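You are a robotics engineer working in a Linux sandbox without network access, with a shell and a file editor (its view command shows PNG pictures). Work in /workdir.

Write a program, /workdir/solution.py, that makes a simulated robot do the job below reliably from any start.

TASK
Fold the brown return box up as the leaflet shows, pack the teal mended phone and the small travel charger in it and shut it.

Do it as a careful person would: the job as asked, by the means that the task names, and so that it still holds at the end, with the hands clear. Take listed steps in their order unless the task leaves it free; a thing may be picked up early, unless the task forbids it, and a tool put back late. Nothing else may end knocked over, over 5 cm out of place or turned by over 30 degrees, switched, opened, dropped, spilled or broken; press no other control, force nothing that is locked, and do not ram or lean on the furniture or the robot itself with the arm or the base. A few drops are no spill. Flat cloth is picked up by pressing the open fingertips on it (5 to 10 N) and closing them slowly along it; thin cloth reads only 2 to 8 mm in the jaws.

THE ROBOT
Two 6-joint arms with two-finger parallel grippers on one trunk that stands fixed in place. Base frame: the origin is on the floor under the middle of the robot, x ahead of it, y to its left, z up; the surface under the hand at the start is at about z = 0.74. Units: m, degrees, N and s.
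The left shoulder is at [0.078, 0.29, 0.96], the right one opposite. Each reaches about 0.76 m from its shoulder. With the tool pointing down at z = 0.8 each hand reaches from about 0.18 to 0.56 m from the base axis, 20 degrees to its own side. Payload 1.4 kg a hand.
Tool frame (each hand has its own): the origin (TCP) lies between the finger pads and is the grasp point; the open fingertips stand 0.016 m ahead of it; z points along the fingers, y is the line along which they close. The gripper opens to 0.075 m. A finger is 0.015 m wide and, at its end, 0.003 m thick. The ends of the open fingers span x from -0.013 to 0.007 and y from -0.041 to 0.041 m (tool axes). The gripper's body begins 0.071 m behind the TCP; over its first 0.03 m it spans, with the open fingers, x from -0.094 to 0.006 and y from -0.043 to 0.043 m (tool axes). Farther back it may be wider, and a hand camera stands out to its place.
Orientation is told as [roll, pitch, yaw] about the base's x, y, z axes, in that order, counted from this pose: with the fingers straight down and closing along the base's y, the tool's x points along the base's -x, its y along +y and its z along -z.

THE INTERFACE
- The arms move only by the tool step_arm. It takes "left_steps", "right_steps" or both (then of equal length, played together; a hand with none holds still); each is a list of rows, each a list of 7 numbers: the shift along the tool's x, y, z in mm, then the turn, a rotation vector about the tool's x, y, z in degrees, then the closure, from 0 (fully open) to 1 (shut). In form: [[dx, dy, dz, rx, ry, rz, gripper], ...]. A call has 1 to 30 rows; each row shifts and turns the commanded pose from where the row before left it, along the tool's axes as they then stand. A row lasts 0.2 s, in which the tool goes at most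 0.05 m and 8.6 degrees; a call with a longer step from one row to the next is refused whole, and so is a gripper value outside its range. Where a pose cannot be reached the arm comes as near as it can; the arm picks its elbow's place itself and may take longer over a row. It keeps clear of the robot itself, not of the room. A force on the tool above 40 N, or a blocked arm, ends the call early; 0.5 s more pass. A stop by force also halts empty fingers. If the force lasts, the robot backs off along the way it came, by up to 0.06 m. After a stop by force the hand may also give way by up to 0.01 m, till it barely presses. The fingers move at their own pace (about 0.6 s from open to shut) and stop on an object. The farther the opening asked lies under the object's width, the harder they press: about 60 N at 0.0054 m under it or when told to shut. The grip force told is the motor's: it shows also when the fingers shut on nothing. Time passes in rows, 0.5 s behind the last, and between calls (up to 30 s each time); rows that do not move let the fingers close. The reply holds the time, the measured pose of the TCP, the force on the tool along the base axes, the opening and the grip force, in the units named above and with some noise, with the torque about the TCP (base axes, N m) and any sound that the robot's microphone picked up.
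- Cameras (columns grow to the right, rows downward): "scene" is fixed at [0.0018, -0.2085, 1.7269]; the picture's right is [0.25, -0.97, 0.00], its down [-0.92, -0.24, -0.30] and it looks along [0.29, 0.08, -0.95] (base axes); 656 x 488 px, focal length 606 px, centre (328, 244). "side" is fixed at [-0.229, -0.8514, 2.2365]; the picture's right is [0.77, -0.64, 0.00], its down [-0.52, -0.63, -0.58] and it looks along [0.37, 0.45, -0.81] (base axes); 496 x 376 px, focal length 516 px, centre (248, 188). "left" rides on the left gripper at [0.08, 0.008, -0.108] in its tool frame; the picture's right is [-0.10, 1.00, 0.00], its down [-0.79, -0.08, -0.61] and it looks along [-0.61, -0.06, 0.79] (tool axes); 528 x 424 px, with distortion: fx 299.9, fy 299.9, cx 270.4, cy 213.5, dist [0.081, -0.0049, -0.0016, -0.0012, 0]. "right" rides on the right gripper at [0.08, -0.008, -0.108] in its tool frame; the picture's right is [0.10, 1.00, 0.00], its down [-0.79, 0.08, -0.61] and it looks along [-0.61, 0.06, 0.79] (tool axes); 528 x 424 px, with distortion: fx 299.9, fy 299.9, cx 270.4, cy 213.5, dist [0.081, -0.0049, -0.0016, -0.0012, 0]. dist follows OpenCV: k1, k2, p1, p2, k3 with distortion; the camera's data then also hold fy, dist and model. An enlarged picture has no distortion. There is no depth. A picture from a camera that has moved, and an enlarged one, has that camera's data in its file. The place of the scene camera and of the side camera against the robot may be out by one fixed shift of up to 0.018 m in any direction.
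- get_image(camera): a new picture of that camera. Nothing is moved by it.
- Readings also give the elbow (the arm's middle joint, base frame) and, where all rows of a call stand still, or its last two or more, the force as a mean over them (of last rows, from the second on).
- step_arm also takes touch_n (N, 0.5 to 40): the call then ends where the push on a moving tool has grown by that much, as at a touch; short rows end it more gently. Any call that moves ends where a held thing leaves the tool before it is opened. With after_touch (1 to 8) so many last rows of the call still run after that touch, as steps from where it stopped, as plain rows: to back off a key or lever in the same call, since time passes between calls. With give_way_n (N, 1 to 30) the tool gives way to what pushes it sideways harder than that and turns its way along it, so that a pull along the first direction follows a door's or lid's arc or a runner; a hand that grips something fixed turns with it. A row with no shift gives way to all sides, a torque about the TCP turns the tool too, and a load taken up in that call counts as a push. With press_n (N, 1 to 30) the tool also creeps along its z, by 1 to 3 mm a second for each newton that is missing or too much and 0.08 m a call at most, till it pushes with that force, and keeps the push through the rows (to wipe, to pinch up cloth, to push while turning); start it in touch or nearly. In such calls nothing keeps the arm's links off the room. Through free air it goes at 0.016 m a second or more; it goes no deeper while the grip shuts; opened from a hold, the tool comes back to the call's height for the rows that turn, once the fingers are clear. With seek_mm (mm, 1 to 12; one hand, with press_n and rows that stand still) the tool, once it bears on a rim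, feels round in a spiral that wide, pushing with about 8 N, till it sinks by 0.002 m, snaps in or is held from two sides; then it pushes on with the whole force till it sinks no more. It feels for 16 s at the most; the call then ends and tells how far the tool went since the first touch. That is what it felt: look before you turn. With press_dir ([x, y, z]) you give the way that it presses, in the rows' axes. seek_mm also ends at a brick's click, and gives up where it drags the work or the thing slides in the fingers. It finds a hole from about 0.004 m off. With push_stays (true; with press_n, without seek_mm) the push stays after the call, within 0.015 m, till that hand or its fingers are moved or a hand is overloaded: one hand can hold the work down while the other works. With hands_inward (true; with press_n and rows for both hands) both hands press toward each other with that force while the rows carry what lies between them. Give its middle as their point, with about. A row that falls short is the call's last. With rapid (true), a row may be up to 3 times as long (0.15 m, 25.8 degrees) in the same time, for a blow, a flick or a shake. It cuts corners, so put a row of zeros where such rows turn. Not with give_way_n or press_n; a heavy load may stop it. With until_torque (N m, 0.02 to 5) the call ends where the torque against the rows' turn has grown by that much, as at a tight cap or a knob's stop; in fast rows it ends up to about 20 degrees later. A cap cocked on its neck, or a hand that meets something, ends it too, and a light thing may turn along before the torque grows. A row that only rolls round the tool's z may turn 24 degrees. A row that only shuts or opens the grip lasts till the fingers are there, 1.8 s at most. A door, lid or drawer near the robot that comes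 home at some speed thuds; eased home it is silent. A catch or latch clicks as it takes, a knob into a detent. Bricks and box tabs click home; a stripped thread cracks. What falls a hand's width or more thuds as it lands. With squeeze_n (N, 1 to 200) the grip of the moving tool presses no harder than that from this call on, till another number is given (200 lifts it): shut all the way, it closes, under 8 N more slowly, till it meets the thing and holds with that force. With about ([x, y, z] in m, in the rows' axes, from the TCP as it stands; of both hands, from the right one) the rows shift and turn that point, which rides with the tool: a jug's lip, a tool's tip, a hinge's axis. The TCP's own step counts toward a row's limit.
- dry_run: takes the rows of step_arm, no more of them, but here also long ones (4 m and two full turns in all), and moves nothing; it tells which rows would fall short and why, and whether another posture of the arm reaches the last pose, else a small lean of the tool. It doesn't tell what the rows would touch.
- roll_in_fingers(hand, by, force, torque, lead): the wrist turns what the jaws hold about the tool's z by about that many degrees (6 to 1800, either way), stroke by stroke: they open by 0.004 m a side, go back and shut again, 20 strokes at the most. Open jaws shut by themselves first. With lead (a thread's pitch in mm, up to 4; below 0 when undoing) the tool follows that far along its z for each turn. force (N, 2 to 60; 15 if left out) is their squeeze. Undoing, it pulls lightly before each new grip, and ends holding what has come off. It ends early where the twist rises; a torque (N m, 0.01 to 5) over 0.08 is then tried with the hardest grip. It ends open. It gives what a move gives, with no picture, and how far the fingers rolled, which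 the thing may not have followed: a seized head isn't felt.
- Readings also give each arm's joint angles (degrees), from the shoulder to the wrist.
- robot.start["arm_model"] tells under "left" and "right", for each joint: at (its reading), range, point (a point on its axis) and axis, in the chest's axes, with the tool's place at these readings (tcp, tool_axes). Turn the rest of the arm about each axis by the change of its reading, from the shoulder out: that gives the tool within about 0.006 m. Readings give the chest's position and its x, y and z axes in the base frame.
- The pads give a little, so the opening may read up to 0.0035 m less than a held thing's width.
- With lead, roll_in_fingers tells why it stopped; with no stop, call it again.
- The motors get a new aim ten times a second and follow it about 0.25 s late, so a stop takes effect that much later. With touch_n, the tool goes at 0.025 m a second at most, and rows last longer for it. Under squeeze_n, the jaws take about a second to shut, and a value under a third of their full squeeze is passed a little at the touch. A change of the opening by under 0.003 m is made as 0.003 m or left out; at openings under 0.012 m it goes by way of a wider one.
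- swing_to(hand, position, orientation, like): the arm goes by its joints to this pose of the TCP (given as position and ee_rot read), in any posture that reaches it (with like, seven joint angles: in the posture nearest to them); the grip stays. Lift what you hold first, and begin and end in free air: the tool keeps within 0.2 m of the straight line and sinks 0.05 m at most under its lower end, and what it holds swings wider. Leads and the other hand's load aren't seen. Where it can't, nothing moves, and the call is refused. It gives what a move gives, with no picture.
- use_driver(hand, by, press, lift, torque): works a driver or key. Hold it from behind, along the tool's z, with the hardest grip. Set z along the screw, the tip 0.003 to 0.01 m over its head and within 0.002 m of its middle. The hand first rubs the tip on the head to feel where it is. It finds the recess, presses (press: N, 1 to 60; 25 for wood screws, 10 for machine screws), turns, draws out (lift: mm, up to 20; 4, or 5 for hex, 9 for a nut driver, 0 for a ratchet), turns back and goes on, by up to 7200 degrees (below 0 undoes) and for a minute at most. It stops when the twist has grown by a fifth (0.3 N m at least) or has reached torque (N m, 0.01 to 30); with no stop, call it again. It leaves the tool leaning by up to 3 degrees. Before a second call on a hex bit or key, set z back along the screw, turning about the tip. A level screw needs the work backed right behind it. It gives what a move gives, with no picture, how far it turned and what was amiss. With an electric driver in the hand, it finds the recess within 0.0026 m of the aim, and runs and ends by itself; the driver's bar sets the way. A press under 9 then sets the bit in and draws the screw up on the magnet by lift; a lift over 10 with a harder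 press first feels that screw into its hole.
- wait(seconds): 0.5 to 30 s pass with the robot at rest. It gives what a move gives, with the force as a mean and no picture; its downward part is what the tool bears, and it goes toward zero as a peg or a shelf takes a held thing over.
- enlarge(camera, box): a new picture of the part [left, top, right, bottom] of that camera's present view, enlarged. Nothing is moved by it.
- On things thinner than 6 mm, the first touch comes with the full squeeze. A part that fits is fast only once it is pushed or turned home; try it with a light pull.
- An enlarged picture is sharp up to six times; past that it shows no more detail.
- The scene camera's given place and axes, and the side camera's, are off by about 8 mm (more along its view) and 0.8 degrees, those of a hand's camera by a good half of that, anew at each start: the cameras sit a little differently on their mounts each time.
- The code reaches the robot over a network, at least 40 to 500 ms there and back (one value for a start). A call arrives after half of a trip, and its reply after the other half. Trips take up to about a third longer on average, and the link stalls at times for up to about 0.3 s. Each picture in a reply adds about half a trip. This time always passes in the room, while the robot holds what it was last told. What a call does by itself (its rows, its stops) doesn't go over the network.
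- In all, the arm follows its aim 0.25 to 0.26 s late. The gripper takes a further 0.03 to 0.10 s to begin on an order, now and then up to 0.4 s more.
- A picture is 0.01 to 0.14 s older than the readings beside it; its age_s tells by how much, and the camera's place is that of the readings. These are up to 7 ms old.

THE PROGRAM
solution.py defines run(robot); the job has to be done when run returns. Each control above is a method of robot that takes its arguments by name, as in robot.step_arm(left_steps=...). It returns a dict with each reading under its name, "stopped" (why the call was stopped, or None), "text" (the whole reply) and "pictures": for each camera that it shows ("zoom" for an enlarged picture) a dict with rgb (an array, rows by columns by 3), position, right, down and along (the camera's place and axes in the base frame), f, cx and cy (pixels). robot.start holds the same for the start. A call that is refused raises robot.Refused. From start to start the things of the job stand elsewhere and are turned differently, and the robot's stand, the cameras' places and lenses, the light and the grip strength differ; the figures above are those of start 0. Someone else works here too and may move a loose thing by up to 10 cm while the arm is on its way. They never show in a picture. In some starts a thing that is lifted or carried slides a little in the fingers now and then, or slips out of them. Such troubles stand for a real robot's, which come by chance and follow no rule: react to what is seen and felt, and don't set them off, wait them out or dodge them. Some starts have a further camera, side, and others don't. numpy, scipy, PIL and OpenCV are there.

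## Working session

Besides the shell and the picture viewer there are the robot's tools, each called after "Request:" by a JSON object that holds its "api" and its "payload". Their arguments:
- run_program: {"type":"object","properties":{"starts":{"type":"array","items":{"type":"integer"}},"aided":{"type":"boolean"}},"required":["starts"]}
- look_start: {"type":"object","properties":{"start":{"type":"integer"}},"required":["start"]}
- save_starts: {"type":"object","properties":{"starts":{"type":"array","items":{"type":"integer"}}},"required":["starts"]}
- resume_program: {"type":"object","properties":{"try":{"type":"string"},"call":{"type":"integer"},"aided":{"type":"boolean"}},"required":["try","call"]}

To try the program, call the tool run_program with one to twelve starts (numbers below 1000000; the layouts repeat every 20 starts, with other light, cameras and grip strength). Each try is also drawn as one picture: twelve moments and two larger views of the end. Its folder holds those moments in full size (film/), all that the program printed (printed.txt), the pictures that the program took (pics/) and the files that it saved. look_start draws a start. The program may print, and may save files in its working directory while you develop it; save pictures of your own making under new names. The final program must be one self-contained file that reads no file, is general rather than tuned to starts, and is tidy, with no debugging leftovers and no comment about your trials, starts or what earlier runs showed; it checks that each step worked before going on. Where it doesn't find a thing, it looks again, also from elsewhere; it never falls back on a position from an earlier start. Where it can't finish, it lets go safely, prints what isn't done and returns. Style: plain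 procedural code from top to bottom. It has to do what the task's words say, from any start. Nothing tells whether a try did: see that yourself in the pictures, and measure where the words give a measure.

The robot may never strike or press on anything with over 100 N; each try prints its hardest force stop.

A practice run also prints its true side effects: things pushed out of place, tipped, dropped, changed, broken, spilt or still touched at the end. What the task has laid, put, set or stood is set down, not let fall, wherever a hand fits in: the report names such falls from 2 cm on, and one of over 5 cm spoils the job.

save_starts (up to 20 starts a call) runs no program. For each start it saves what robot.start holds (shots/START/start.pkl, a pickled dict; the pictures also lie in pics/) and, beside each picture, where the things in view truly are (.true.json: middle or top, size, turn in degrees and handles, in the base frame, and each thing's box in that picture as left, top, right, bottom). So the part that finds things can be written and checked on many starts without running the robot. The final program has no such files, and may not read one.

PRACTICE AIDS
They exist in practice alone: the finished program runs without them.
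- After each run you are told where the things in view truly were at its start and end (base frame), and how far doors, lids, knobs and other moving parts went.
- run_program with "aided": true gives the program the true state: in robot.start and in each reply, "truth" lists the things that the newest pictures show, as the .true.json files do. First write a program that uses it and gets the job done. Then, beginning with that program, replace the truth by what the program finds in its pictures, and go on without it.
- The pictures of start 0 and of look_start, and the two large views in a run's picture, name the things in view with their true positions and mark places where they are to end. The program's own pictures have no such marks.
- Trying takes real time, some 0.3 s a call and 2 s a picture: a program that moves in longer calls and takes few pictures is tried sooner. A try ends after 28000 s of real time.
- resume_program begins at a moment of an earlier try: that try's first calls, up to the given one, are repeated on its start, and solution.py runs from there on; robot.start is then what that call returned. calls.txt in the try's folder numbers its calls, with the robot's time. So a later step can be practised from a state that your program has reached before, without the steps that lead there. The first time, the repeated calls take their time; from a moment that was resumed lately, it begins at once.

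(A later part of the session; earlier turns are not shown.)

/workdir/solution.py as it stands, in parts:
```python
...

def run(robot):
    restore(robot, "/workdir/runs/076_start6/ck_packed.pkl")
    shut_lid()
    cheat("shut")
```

```bash
cd /workdir && python3 - <<'EOF'
for r in ("050","051"):
    s=open(f'runs/{r}_start6/solution.py').read()
    print("=====",r); print(s[s.index('def run(robot)'):][:1800])
    print(''.join(l[:150]+'\n' for l in open(f'runs/{r}_start6/printed.txt').read().splitlines()[:24]))
EOF
cd runs/049_start6; ls p_*tr.png | tr '\n' ' '
```

```text
===== 050
def run(robot):
    restore(robot, "/workdir/runs/049_start6/ck_squeezed.pkl")
    S["watch"] = ["front", "top", "inner", "side"]
    S["trace"] = "right"
    T = tip("right")
    set_grip("right", 1.0, rows=4, squeeze_n=12)
    print(S["reply"]["text"])
    trace("right", T)
    for f in (6, 12, 18, 25):
        push("right", -UP * f)
        trace("right", T)
        print({k: v for k, v in S["reply"].items() if not k.startswith(("left", "right", "chest", "text", "pictures", "truth"))}, S["reply"]["right_grasp_force"])
    snap("pressed", .1)
    ckpt("pressed")

time_s: 484.9
left_position: [0.2511, 0.2387, 0.8336]
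left_ee_rot: [-18.0, -41.2, -59.9]
left_wrist_force: [0.1, -0.1, 0.2]
left_mean force: [0.16, -0.26, -0.08]
left_torque: [0.01, -0.03, 0.01]
left_width: 0.0
left_grasp_force: 38.9
left_joint angles: [-7.4, -0.4, 0.0, 146.1, 37.8, 45.8, -75.5]
left_elbow: [0.0781, 0.3023, 1.224]
right_position: [0.3109, 0.0714, 0.7733]
right_ee_rot: [-2.6, -11.8, -0.5]
right_wrist_force: [0.4, -1.4, 0.8]
right_mean force: [-0.65, -1.43, 0.17]
right_torque: [0.11, 0.09, 0.06]
right_width: 0.0087
right_grasp_force: 30.1
right_joint angles: [55.5, 51.1, 0.0, 77.9, 46.6, 101.2, 55.9]
right_elbow: [0.1879, -0.114, 1.1258]
right joints allow a turn about the tool's z of: [60.0, -80.0]
chest position: [0.0001, 0.0003, 0.96]
chest axes: [[1.0, 0.0, 0.0], [0.0, 1.0, 0.0], [0.0, 0.0, 1.0]]
w9 [-34.6 -64.2   6.2] [-0.4  0.1  0.1] F [ 0.3 -1.4  0.8] Lfront ear 90, inner 110, front 90, top 70, Lside 88, Rfront ear 90, Rside 88
w9 [-34.8 -64.6   5.8] [-0.6 -0.3 -0.4] F [ 1.8  0.7 11.6] Lfront ear 90, inner 110, front 90, top 70, Lside 88, Rfront ear 90, Rside 88

===== 051
def run(robot):
    restore(robot, "/workdir/runs/049_start6/ck_squeezed.pkl")
    S["watch"] = ["front", "top", "inner", "side"]
    S["trace"] = "right"
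    ease_off("right", [tip("right")] * 2)
    T = tip("right")
    set_grip("right", closure(0.013), rows=4, squeeze_n=12)
    trace("right", T); print(S["reply"]["right_grasp_force"])
    set_grip("right", 1.0, rows=6, squeeze_n=12)
    trace("right", T); print(S["reply"]["right_grasp_force"])
    P = touching(leaning(75, 45, 180), spot(52, -63, 43), -UP)
    go("left", above(shifted(tip("left"), (0, .04, 0)), 0.1))
    travel("left", above(shifted(P, (0, .06, 0)), 0.1), grip=1.0)
    go("left", shifted(P, UP * 0.008), pace=0.015, within=0.002)
    peek("over", "left", "right")
    go("left", P, pace=0.004)
    for f in (4, 8, 14, 20, 26):
        follow("left", [P] * 2, [[(-UP * f, None)]] * 2, rest=1)
        print([l for l in S["reply"]["text"].splitlines() if not l.startswith(("left", "right", "chest", "time"))])
        trace("left", P)
    snap("pressed", .1)
    ckpt("pressed")

w13 [-34.1 -63.7   6.3] [0.2 0.4 0.1] F [-0.1 -0.6 -0.3] Lfront ear 90, inner 103, front 89, top 71, Lside 88, Rfront ear 90, Rside 88
1.5
w9 [-34.1 -63.2   6.4] [0.2 0.9 0.2] F [-0.7  0.9 -0.1] Lfront ear 90, inner 109, front 90, top 71, Lside 88, Rfront ear 90, Rside 88
11.4
over ltip [ 53.  -64.8  54.6] w 0.0 F [ 1.1 -0.7 -0.3] rtip [-33.4 -63.3   6.7] w 9.1 F [-0.5  0.9  0.6] box [0.347, 0.139, 0.748] 2.0 tilt 0 | Lfront
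[]
w0 [ 51.  -64.4  41. ] [-1.  -1.4 -3.9] F [-0.1 -1.6  3.3] Lfront ear 90, Rfront ear 90, inner 108, front 90, top 72, Rside 88, Lside 88
[]
w0 [ 51.5 -63.6  40.8] [-0.5 -0.6 -4.1] F [-0.8 -1.3  7.3] Lfront ear 90, Rfront ear 90, inner 108, front 90, top 72, Rside 88, Lside 88
[]
w0 [ 52.5 -62.4  40. ] [ 0.5  0.6 -5. ] F [-2.4 -1.5 13.8] Lfront ear 90, Rfront ear 90, inner 108, front 90, top 72, Rside 88, Lside 88
[]
w0 [ 52.1 -62.7  38.8] [ 0.1  0.3 -6.2] F [-4.4 -0.5 16.3] Lfront ear 90, Rfront ear 90, inner 107, front 90, top 73, Rside 88, Lside 88
[]
w0 [ 52.2 -62.   37. ] [ 0.2  1.  -8. ] F [-3.   0.2 21.8] Lfront ear 90, Rfront ear 90, inner 103, front 90, top 78, Rside 88, Lside 88
== ckpt pressed call 378 t=505.9

p_278_tr.png p_280_tr.png p_282_tr.png p_284_tr.png p_286_tr.png p_288_tr.png p_290_tr.png p_292_tr.png p_294_tr.png p_296_tr.png p_300_tr.png p_306_tr.png p_308_tr.png p_310_tr.png p_314_tr.png p_316_tr.png p_318_tr.png p_320_tr.png p_322_tr.png p_324_tr.png p_326_tr.png p_328_tr.png p_330_tr.png p_332_tr.png p_334_tr.png p_336_tr.png p_338_tr.png p_340_tr.png p_342_tr.png p_344_tr.png p_346_tr.png p_349_tr.png p_352_tr.png p_354_tr.png 
```

```bash
cd /workdir && python3 - <<'EOF'
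for r in ("025","026","028","029","058"):
    s=open(f'runs/{r}_start6/solution.py').read()
    print("=====",r); print(s[s.index('def run(robot)'):][:1300])
    if r in ("025","028","029"): print(''.join(l[:200]+'\n' for l in open(f'runs/{r}_start6/printed.txt').read().splitlines()[:24]))
EOF
```

```text
===== 025
def run(robot):
    restore(robot, "/workdir/runs/024_start6/ck_cal.pkl")
    S["angles"] = dict.fromkeys(CREASES, 0.0)
    S["edge"] = find_edge(S["scene"])
    print("edge", S["edge"][:3, 3] * 1000, yaw_of(S["edge"]) / DEG)
    cheat("start")
    goal = first_station()
    drag_by_slot(goal)
    cheat("dragged")
    print("off", (inv(goal) @ S["box"])[:3, 3] * 1000, yaw_of(inv(goal) @ S["box"]) / DEG)
    ckpt("station")
    raise_first_side()
    cheat("side1")
    ckpt("side1")
    raise_second_side()
    cheat("side2")
    ckpt("side2")

edge [400.  215.9 746. ] 2.8797392543038196
start box [0.405, 0.143, 0.747] -92.0 tilt 0 |  
dragged box [0.371, 0.118, 0.747] -91.0 tilt 0 |  
off [-0.8  4.6  0. ] -3.6857698547269497
== ckpt station call 46 t=80.9
under ltip [-116.4   -3.6   -6.6] w 0.0 F [0.8 7.2 0.3] box [0.372, 0.117, 0.747] -90.0 tilt 0 |  
left side peak ltip [-63.7  -1.4  14.9] w 0.0 F [0.3 3.3 4.2] box [0.374, 0.115, 0.747] -90.0 tilt 0 | Lside 134 
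side1 box [0.374, 0.115, 0.747] -90.0 tilt 0 | Lside 70 
== ckpt side1 call 70 t=124.9
tilted ltip [-93.   18.7  20.7] w 2.4 F [-1.8 -0.2  0. ] box [0.375, 0.118, 0.751] -90.0 tilt 2 | Lside 60 
under rtip [112.9   1.2  -0.4] w 0.0 F [-0.5 -1.3  6.6] box [0.375, 0.118, 0.751] -90.0 tilt 2 | Lside 60 
let go ltip [-107.7   19.8   53.6] w 25.3 F [ 0.5 -0.3 -0.9] box [0.375, 0.119, 0.747] -90.0 tilt 0 | Lside 64 
pinned ltip [ 7.9 -1.7 -2.2] w 0.0 F [-1.1  1.8 21.8] rtip [112.2   2.   -0.8] w 0.0 F [-2.  -2.4  6.1] box [0.375, 0.119, 0.747] -90.0 tilt 0 | Lside 64 
right side peak rtip [60.9 -4.1  8.4] w 0.0 F [-2.2 -0.6  2. ] box [0.375, 0.12, 0.747] -90.0 tilt 0 | Lside 64 
side2 box [0.376, 0.12, 0.747] -90.0 tilt 0 | Lside 64 
== ckpt side2 call 110 t=185.9

===== 026
def run(robot):
    restore(robot, "/workdir/runs/025_start6/ck_side1.pkl")
    bring_box(station(-90, 0.37, 0.045))
    raise_second_side()
    cheat("side2")
    ckpt("side2")
    bring_box(station(0, 0.35, 0.072))
    ckpt("turned")
    fold_ears()
    cheat("ears")
    ckpt("ears")

===== 028
def run(robot):
    restore(robot, "/workdir/runs/027_start6/ck_pinned.pkl")
    S["trace"] = True
    out = heading(crease("right side")[:3, 0])
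    fold_up("right", "right side", leaning(out, 50, out - 90))
    S["trace"] = False
    unpin("left")
    for hand in HANDS:
        withdraw(hand)
    cheat("side2")
    ckpt("side2")
    assert S["angles"]["right side"] > 60
    bring_box(station(0, 0.35, 0.072))
    ckpt("turned")
    fold_ears()
    cheat("ears")
    ckpt("ears")

    0 [108.4   0.7   9.6] [-3.   0.7  2.9] [-0.1  0.   0.1  0.4  0.4 -0.2]
    3 [106.9   0.7  12.7] [-2.5  0.7 -0. ] [-0.1 -0.3  0.2  1.2  0.8 -0.4]
    6 [103.6   0.3  18.1] [-2.5  0.3 -0. ] [-0.3 -0.4  0.1  1.9  0.9 -0.6]
    9 [102.8   0.2  19.9] [ 1.   0.2 -3.1] [-0.3 -0.5 -0.   2.1  0.6 -0.6]
    12 [99.1 -0.3 23.5] [ 2.7 -0.3 -3.2] [-0.3 -0.5 -0.1  1.6 -0.1 -0.3]
    15 [92.9 -0.6 27. ] [ 2.6 -0.6 -2.3] [-0.3 -0.4 -0.1  1.  -0.6  0. ]
    18 [85.2 -1.3 31.6] [ 1.6 -1.3  1.1] [-0.3 -0.1 -0.1  0.1 -0.9  0.1]
    21 [77.6 -2.7 28.5] [ 0.7 -2.7 -1.7] [-0.4 -0.1 -0.3 -0.  -1.  -0.1]
    24 [70.6  0.5 28.1] [ 0.2  0.5 -0.4] [-0.3 -0.3 -0.2 -0.  -0.8  0.1]
    27 [67.4 -0.4 20.8] [ 3.2 -0.4 -4.4] [-0.1 -0.5 -0.4 -0.1 -1.   0.1]
    30 [61.8  1.2 19.8] [ 2.3  1.2 -1.4] [ 0.  -0.5 -0.3 -0.4 -1.1  0.4]
    33 [60.   1.3 19.6] [ 0.5  1.3 -1.6] [ 0.  -0.7 -0.1 -0.5 -1.4  0.4]
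right side peak rtip [60.   1.3 19.6] w 0.0 F [-0.1 -4.   2.4] box [0.367, 0.172, 0.747] -88.0 tilt 0 | Rside 126, Lside 70 
side2 box [0.369, 0.174, 0.747] -89.0 tilt 0 | Lside 70, Lwing 1 
== ckpt side2 call 134 t=216.3
Traceback (most recent call last):
  File "solution.py", line 1139, in run
    assert S["angles"]["right side"] > 60
           ^^^^^^^^^^^^^^^^^^^^^^^^^^^^^^
AssertionError

===== 029
def run(robot):
    restore(robot, "/workdir/runs/028_start6/ck_side2.pkl")
    S["angles"]["right side"] = 66
    bring_box(station(0, 0.35, 0.072))
    ckpt("turned")
    fold_ears()
    cheat("ears")
    ckpt("ears")

slid box [0.342, 0.141, 0.748] 1.0 tilt 0 | Lwing 1, Lside 69, Rside 67 
== ckpt turned call 148 t=244.0
left back ear peak ltip [-59.9  18.5  26.3] w 0.0 F [ 1.9 -0.7 -1.2] box [0.343, 0.141, 0.747] 1.0 tilt 0 | Lside 69, Lback ear 66, Rside 67, Lwing 1 
done ltip [-54.9  80.4  60.6] w 0.0 F [-0.1  0.6 -1.9] box [0.343, 0.141, 0.747] 2.0 tilt 0 | Lback ear 50, Rside 67, Lside 67, Lwing 1 
right back ear peak ltip [60.8 32.6 23.6] w 0.0 F [-3.6  0.6  1.8] box [0.343, 0.142, 0.747] 2.0 tilt 0 | Rback ear 144, Rside 69, Rfront ear -2, Lside 67, Lback ear 50 
done ltip [58.9 80.6 56.7] w 0.0 F [ 0.7 -0.2 -0.9] box [0.343, 0.142, 0.747] 2.0 tilt 0 | Rback ear 79, Rfront ear -2, Rside 65, Lside 67, Lback ear 50 
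left front ear peak ltip [-65.6 -30.1  23.3] w 0.0 F [ 1.  -1.4 -1.2] box [0.344, 0.143, 0.747] 2.0 tilt 0 | Lfront ear 153, Lside 68, Lback ear 50, Rfront ear -1, Rside 65, Rback ear 79, Lwing 1 
done ltip [-53.9 -80.4  58.5] w 0.0 F [-0.8 -1.  -1.8] box [0.344, 0.143, 0.747] 2.0 tilt 0 | Lfront ear 84, Lside 66, Rfront ear -1, Lback ear 50, Rside 65, Rback ear 79, Lwing 1 
right front ear peak ltip [ 64.2 -33.3  24.3] w 0.0 F [-3.4 -0.9  1.4] box [0.344, 0.143, 0.747] 2.0 tilt 0 | Rfront ear 145, Rside 69, Rback ear 79, Lfront ear 84, Lside 66, Lback ear 50 
done ltip [ 57.9 -78.9  54.8] w 0.0 F [ 0.  -1.2 -0.6] box [0.344, 0.143, 0.747] 2.0 tilt 0 | Rfront ear 80, Rside 64, Lfront ear 84, Rback ear 79, Lside 66, Lback ear 50 
ears box [0.344, 0.143, 0.748] 2.0 tilt 0 | Lwing 1, Lback ear 50, Rback ear 79, Lside 66, Lfront ear 84, Rside 64 
== ckpt ears call 251 t=387.4

===== 058
def run(robot):
    restore(robot, "/workdir/runs/054_start6/ck_locked.pkl")
    S["aside"] = 15
    S["trace"] = None
    pin("right", spot(0, 0, 1.4), leans_of("right", -90, (40,)), 15)
    for side in SIDES:
        fold_ear(side, "back")
        peek("ear", "left")
    unpin("right")
    withdraw("left")
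    hold = take_front()
    S["box"] = station(0, 0.345, 0.175)
    go("right", S["box"] @ hold, pace=0.01, within=0.002)
    S["hold"] = hold
    ckpt("ear")
    raise_back(hold)
    release_front()
    withdraw("left")
    cheat("back")
    ckpt("back")
    crease_flat("right wing", 0.025, 0.021)
    cheat("rwing")
    ckpt("rwing")
```

```bash
cd /workdir; ls; wc -l src/*; cat mk.sh; cat src/a_core.py
```

```text
__pycache__
mk.sh
pics
runs
shots
solution.py
src
start0
w
  367 src/a_core.py
  352 src/b_see.py
   39 src/c_box.py
  100 src/d_move.py
  110 src/dev.py
   40 src/e_cal.py
  328 src/f_fold.py
  123 src/g_lid.py
  124 src/h_things.py
    6 src/x.py
 1589 total
#!/bin/bash
cd /workdir/src; if [ $# = 0 ]; then set a_core.py b_see.py c_box.py d_move.py f_fold.py g_lid.py h_things.py dev.py e_cal.py x.py; fi; cat "$@" > ../solution.py; python3 -m py_compile ../solution.py
import re

import cv2
import numpy as np
from scipy.optimize import least_squares
from scipy.spatial.transform import Rotation

HANDS = ("left", "right")
DEG = np.pi / 180
UP = np.array([0.0, 0.0, 1.0])
BOARD_Z = 0.746          # the top of the work board; the calibration ties both arms to this plane
CARD = 0.0028            # thickness of the card

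S = {}                   # all that the program has learnt so far


class GiveUp(Exception):
    pass


# ---------------------------------------------------------------- poses

def rx(a):
    c, s = np.cos(a), np.sin(a)
    return np.array([[1, 0, 0], [0, c, -s], [0, s, c]])


def ry(a):
    c, s = np.cos(a), np.sin(a)
    return np.array([[c, 0, s], [0, 1, 0], [-s, 0, c]])


def rz(a):
    c, s = np.cos(a), np.sin(a)
    return np.array([[c, -s, 0], [s, c, 0], [0, 0, 1]])


def rot(v):
    return cv2.Rodrigues(np.asarray(v, float))[0]


def rotvec(R):
    return Rotation.from_matrix(R).as_rotvec()


def frame(R=np.eye(3), p=(0, 0, 0)):
    T = np.eye(4)
    T[:3, :3] = R
    T[:3, 3] = p
    return T


def inv(T):
    return frame(T[:3, :3].T, -T[:3, :3].T @ T[:3, 3])


def nudge(x):
    return frame(rot(x[3:]), x[:3])


def carry(T, X):
    return np.asarray(X) @ T[:3, :3].T + T[:3, 3]


def shifted(T, d):
    return frame(T[:3, :3], T[:3, 3] + d)


def unit(v):
    return np.asarray(v, float) / np.linalg.norm(v)


def norm(v):
    return float(np.linalg.norm(v))


def wrap(a):
    return (a + np.pi) % (2 * np.pi) - np.pi


def yaw_of(T):
    return np.arctan2(T[1, 0], T[0, 0])


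def between(A, B, t):
    return frame(A[:3, :3] @ rot(t * rotvec(A[:3, :3].T @ B[:3, :3])), A[:3, 3] + t * (B[:3, 3] - A[:3, 3]))


def tool(fingers, camera_side):
    """Tool axes with the fingers along one direction and the hand camera toward another."""
    z = unit(fingers)
    x = unit(np.asarray(camera_side, float) - z * (z @ camera_side))
    return np.stack([x, np.cross(z, x), z], 1)


def toward(heading):
    return np.array([np.cos(heading * DEG), np.sin(heading * DEG), 0.0])


def leaning(heading, tilt, camera_heading):
    """Tool axes of a hand whose top leans toward one heading and whose camera stands toward another (degrees)."""
    return rot(np.cross(UP, toward(heading)) * tilt * DEG) @ tool(-UP, toward(camera_heading))


# ---------------------------------------------------------------- the arms

ARM_FOOT = {"left": np.array([0.06, 0.3, 0.96]), "right": np.array([0.06, -0.3, 0.96])}
SHOULDER, UPPER_ARM, FOREARM, FOREARM_BEND, WRIST = 0.02, 0.264, 0.2522, 13.76 * DEG, 0.074
TCP = np.array([0.044, 0, 0.1663])                       # from the wrist's middle, tool axes
TIP = frame(p=(0, 0, 0.016))                             # the fingertips, from the TCP
POINT_DOWN = np.diag([-1.0, 1.0, -1.0])
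LOWEST = np.array([-120, -30, 22, -86, -84, -115]) * DEG
HIGHEST = np.array([120, 110, 165, 86, 84, 115]) * DEG
STIFFNESS = np.array([80, 80, 80, 10, 10, 10.0])         # N m / rad
FRICTION = np.array([0.31, 0.3, 0.5, 0.51, 0.58, 0.6]) * DEG             # how far a joint trails its aim,
FRICTION_BY_LOAD = np.array([0, 0.083, 0.043, 0.32, 0.75, 0]) * DEG      # and how much farther for each N m of weight
WEIGHTS = np.array([14.7, 9.8, 4.9, 8.8])                # N, at the elbow, the wrist's two joints and the hand
BACKLASH = np.array([0.18, 0.07, 0.05, 0.0, 0.07, 0.1]) * DEG


def links(hand, q):
    """Shoulder, elbow, the wrist's two joints and the TCP's pose at the joint angles q."""
    A = rz(q[0])
    shoulder = ARM_FOOT[hand] + A[:, 0] * SHOULDER
    elbow = shoulder + A @ ry(q[1])[:, 2] * UPPER_ARM
    pitch = elbow + A @ ry(q[1] + q[2] - FOREARM_BEND)[:, 2] * FOREARM
    B = A @ ry(q[1] + q[2] + q[3])
    wrist = pitch + B[:, 2] * WRIST
    R = B @ rx(q[4]) @ rz(q[5])
    return shoulder, elbow, pitch, wrist, frame(R, wrist + R @ TCP)


def forward(hand, q):
    return links(hand, q)[4]


def inverse(hand, T):
    W = T[:3, 3] - T[:3, :3] @ TCP - ARM_FOOT[hand]
    turn = np.arctan2(W[1], W[0])
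    W, R = rz(-turn) @ W, rz(-turn) @ T[:3, :3]
    pitch = np.arctan2(R[0, 2], R[2, 2]) % (2 * np.pi)
    M = ry(-pitch) @ R
    x, z = W[0] - SHOULDER - WRIST * np.sin(pitch), W[2] - WRIST * np.cos(pitch)
    bend = np.arccos(np.clip((x * x + z * z - UPPER_ARM ** 2 - FOREARM ** 2) / (2 * UPPER_ARM * FOREARM), -1, 1))
    lift = np.arctan2(x, z) - np.arctan2(FOREARM * np.sin(bend), UPPER_ARM + FOREARM * np.cos(bend))
    bend += FOREARM_BEND
    return np.array([turn, lift, bend, pitch - lift - bend, np.arctan2(-M[1, 2], M[2, 2]), np.arctan2(-M[0, 1], M[0, 0])])


def foot_error(hand, fix):
    foot = frame(p=ARM_FOOT[hand])
    return foot @ nudge(fix[6:12]) @ inv(foot)


def true_tip(hand, q, side=0.0, fix=None):
    """Where the fingertips truly are at these motor angles; side tells where each joint sits in its play."""
    fix = S[hand]["fix"] if fix is None else fix
    return foot_error(hand, fix) @ forward(hand, q + fix[:6] - BACKLASH * side) @ TIP


def joints_for(hand, T):
    fix = S[hand]["fix"]
    return inverse(hand, inv(foot_error(hand, fix)) @ T @ inv(TIP)) - fix[:6]


def slack(hand, T):
    """How far, in degrees, the nearest joint stays from its end at this pose."""
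    q = joints_for(hand, T)
    return min((q - LOWEST).min(), (HIGHEST - q).min()) / DEG


def play_side(hand):
    return np.tanh((S[hand]["aim"] - S[hand]["q"]) / (0.2 * DEG))


def tip(hand):
    return true_tip(hand, S[hand]["q"], play_side(hand))


def give(hand, q, force, point=None):
    """How far the soft joints give when the hand pushes with this force at this point (the fingertips if None)."""
    T = true_tip(hand, q)
    own = np.zeros(3) if point is None else carry(inv(T), point)
    return np.array([carry(true_tip(hand, q + e * 1e-5), own) - carry(T, own) for e in np.eye(6)]) @ force / 1e-5 / STIFFNESS


def friction(hand, q):
    def energy(q):
        _, elbow, pitch, wrist, T = links(hand, q)
        return WEIGHTS @ (elbow[2], pitch[2], wrist[2], carry(T, (-0.04, 0, -0.1))[2])

    return FRICTION + FRICTION_BY_LOAD * np.abs(np.array([energy(q + e * 1e-4) for e in np.eye(6)]) - energy(q)) / 1e-4


def read_pose(reply, hand):
    R = Rotation.from_euler("xyz", reply[hand + "_ee_rot"], degrees=True).as_matrix() @ POINT_DOWN
    return frame(R, reply[hand + "_position"])


def note(reply):
    S["reply"] = reply
    for hand in HANDS:
        S[hand]["q"] = inverse(hand, read_pose(reply, hand))
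        S[hand]["width"] = reply[hand + "_width"]


def swing(hand, T):
    """A free move to an absolute pose, after which the arm's aim is known exactly."""
    q = joints_for(hand, T)
    pose = forward(hand, q)
    angles = Rotation.from_matrix(pose[:3, :3] @ POINT_DOWN).as_euler("xyz", degrees=True)
    note(S["robot"].swing_to(hand=hand, position=pose[:3, 3].tolist(), orientation=angles.tolist()))
    S[hand].update(aim=q, goal=T, astray=False, load=np.zeros(6))


def rows_between(hand, a, b, parts, grip):
    poses = [forward(hand, q) for q in np.linspace(a, b, parts + 1)]
    steps = [inv(A) @ B for A, B in zip(poses, poses[1:])]
    return [[*(D[:3, 3] * 1000).tolist(), *(rotvec(D[:3, :3]) / DEG).tolist(), float(grip)] for D in steps]


def short_rows(text):
    """The numbers of the rows that a reply names as out of reach."""
    return [int(n) for rows in re.findall(r"(?:fall short|as far as the arm can): row ([\d, ]+)", text) for n in rows.split(",")]


def send(aims, grips=None, **options):
    """Play lists of joint aims, one row each, or more where a row would be too long."""
    count = max(len(a) for a in aims.values())
    done = 0
    while done < count:
        rows, owner = {hand: [] for hand in aims}, []
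        for i in range(done, count):
            ends = {hand: a[min(i, len(a) - 1)] for hand, a in aims.items()}
            steps = [inv(forward(hand, S[hand]["aim"])) @ forward(hand, q) for hand, q in ends.items()]
            parts = int(max(max(norm(D[:3, 3]) / 0.045, norm(rotvec(D[:3, :3])) / (7.8 * DEG)) for D in steps)) + 1
            if owner and len(owner) + parts > 30:
                break
            for hand, q in ends.items():
                if grips and hand in grips:
                    S[hand]["grip"] = grips[hand][min(i, len(grips[hand]) - 1)]
                rows[hand] += rows_between(hand, S[hand]["aim"], q, parts, S[hand]["grip"])
                S[hand]["aim"] = q
            owner += [i] * parts
        reply = S["robot"].step_arm(**{hand + "_steps": r for hand, r in rows.items()}, **options)
        note(reply)
        done = owner[-1] + 1
        if reply["stopped"]:
            print("STOP", reply["stopped"])
            for hand in aims:
                S[hand].update(aim=S[hand]["q"], astray=True)
            if "left the tool" not in reply["stopped"]:
                raise GiveUp(reply["stopped"])
            done = owner[min(int(re.search(r"row (\d+)", reply["stopped"])[1]), len(owner)) - 1]
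        if short_rows(reply["text"]):
            print("SHORT", [l for l in reply["text"].splitlines() if "reach" in l])
            for hand in aims:
                S[hand].update(aim=S[hand]["q"], astray=True)
            raise GiveUp("a hand could not get to its place")


def aims_along(hand, poses, pushes=None):
    """Joint aims that lead the soft, rubbing joints through these poses; pushes lists (force, point) pairs for each."""
    arm = S[hand]
    side = np.clip((arm["aim"] - arm["q"] - arm["load"]) / friction(hand, arm["q"]), -1, 1)
    last, aims = arm["q"], []
    for i, T in enumerate(poses):
        q = joints_for(hand, T)
        arm["load"] = sum((give(hand, q, *p) for p in (pushes[i] if pushes else ())), np.zeros(6))
        side = np.clip(side + (q - last) / (0.12 * DEG), -1, 1)
        aims.append(np.clip(q + (friction(hand, q) + BACKLASH) * side + arm["load"], LOWEST - DEG, HIGHEST + DEG))
        last = q
    arm["goal"] = poses[-1]
    return aims


def line(A, B, pace=0.02):
    turn = norm(rotvec(A[:3, :3].T @ B[:3, :3]))
    n = int(max(norm(B[:3, 3] - A[:3, 3]) / pace, turn / (7 * DEG))) + 1
    return [between(A, B, (i + 1) / n) for i in range(n)]


def route(hand, stations, pace=0.02):
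    poses, last = [], tip(hand)
    for T in stations:
        poses += line(last, T, pace)
        last = T
    return poses


def follow(hand, poses, pushes=None, grip=None, rest=0, **options):
    aims = aims_along(hand, poses, pushes)
    send({hand: aims + aims[-1:] * rest}, None if grip is None else {hand: np.atleast_1d(grip)}, **options)


def track(hand, poses, pushes, piece=3, most=7.0, grips=None, behind=1.0):
    """Follow a path against a load: after every few rows, what the joints lag behind is added to their aims.
    Where the fingertips are farther behind than is allowed, the path waits for them."""
    arm = S[hand]
    aims, extra = aims_along(hand, poses, pushes), np.zeros(6)
    limit = np.abs([give(hand, arm["q"], most * e) for e in np.eye(3)]).max(0) + 0.5 * DEG
    for i in range(0, len(poses), piece):
        part = aims[i:i + piece]
        T = poses[i + len(part) - 1]
        for gain in (0.7, 1, 1, 1, 1):
            send({hand: [a + extra for a in part]}, None if grips is None else {hand: grips[i:i + piece][-len(part):]})
            extra = np.clip(extra + gain * (joints_for(hand, T) + BACKLASH * play_side(hand) - arm["q"]), -limit, limit)
            if S.get("trace"): trace(hand, T)
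            if norm(tip(hand)[:3, 3] - T[:3, 3]) < behind:
                break
            part = part[-1:]
    arm["load"] = arm["load"] + extra


def ease_off(hand, poses):
    """Follow these poses while the push that the hand has built up fades away."""
    load = S[hand]["load"]
    aims = aims_along(hand, poses)
    send({hand: [a + load * share for a, share in zip(aims, np.linspace(1, 0, len(aims) + 1)[1:])]})


def settle(hand, T=None, within=0.0012, tries=3):
    """Correct the aim until the fingertips rest at T."""
    arm = S[hand]
    T = arm["goal"] = arm["goal"] if T is None else T
    for _ in range(tries):
        if norm(tip(hand)[:3, 3] - T[:3, 3]) < within:
            return True
        if norm(tip(hand)[:3, 3] - T[:3, 3]) > 0.014:
            raise GiveUp(f"something is in the way of the {hand} hand")
        error = joints_for(hand, T) + BACKLASH * play_side(hand) - arm["q"]
        lead = (arm["aim"] - arm["q"] - arm["load"]) * np.sign(error)
        lead = np.sign(error) * np.maximum(lead, 0.75 * friction(hand, arm["q"]))
        off = np.abs(error) > np.array([0.06, 0.07, 0.08, 0.15, 0.15, 0.5]) * DEG
        rest = 0.5 * (arm["aim"] - arm["q"] - arm["load"])
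        send({hand: [arm["q"] + arm["load"] + np.where(off, lead + error, rest)]})
    return norm(tip(hand)[:3, 3] - T[:3, 3]) < within


def go(hand, *stations, pace=0.03, grip=None, within=None):
    follow(hand, route(hand, stations, pace), grip=grip, rest=3 if within else 0)
    if within:
        settle(hand, within=within)


def push(hand, force, rows=3):
    """Push with the fingertips from where they are."""
    arm = S[hand]
    load = give(hand, arm["q"], force)
    aim = arm["q"] + load + friction(hand, arm["q"]) * np.clip(load / (0.5 * DEG), -1, 1)
    arm["load"] = load
    send({hand: list(np.linspace(arm["aim"], aim, rows + 1)[1:])})


def set_grip(hand, closure, rows=3, **options):
    send({hand: [S[hand]["aim"]] * rows}, {hand: [closure]}, **options)


def begin(robot):
    S.clear()
    S["robot"] = robot
    for hand in HANDS:
        S[hand] = dict(fix=FIX_GUESS.copy(), grip=0.0, load=np.zeros(6), views=[], apexes=[])
    note(robot.start)
    for hand in HANDS:
        S[hand]["aim"] = S[hand]["q"]
        S[hand]["mount"] = inv(read_pose(robot.start, hand) @ TIP) @ camera_frame(robot.start["pictures"][hand])
```

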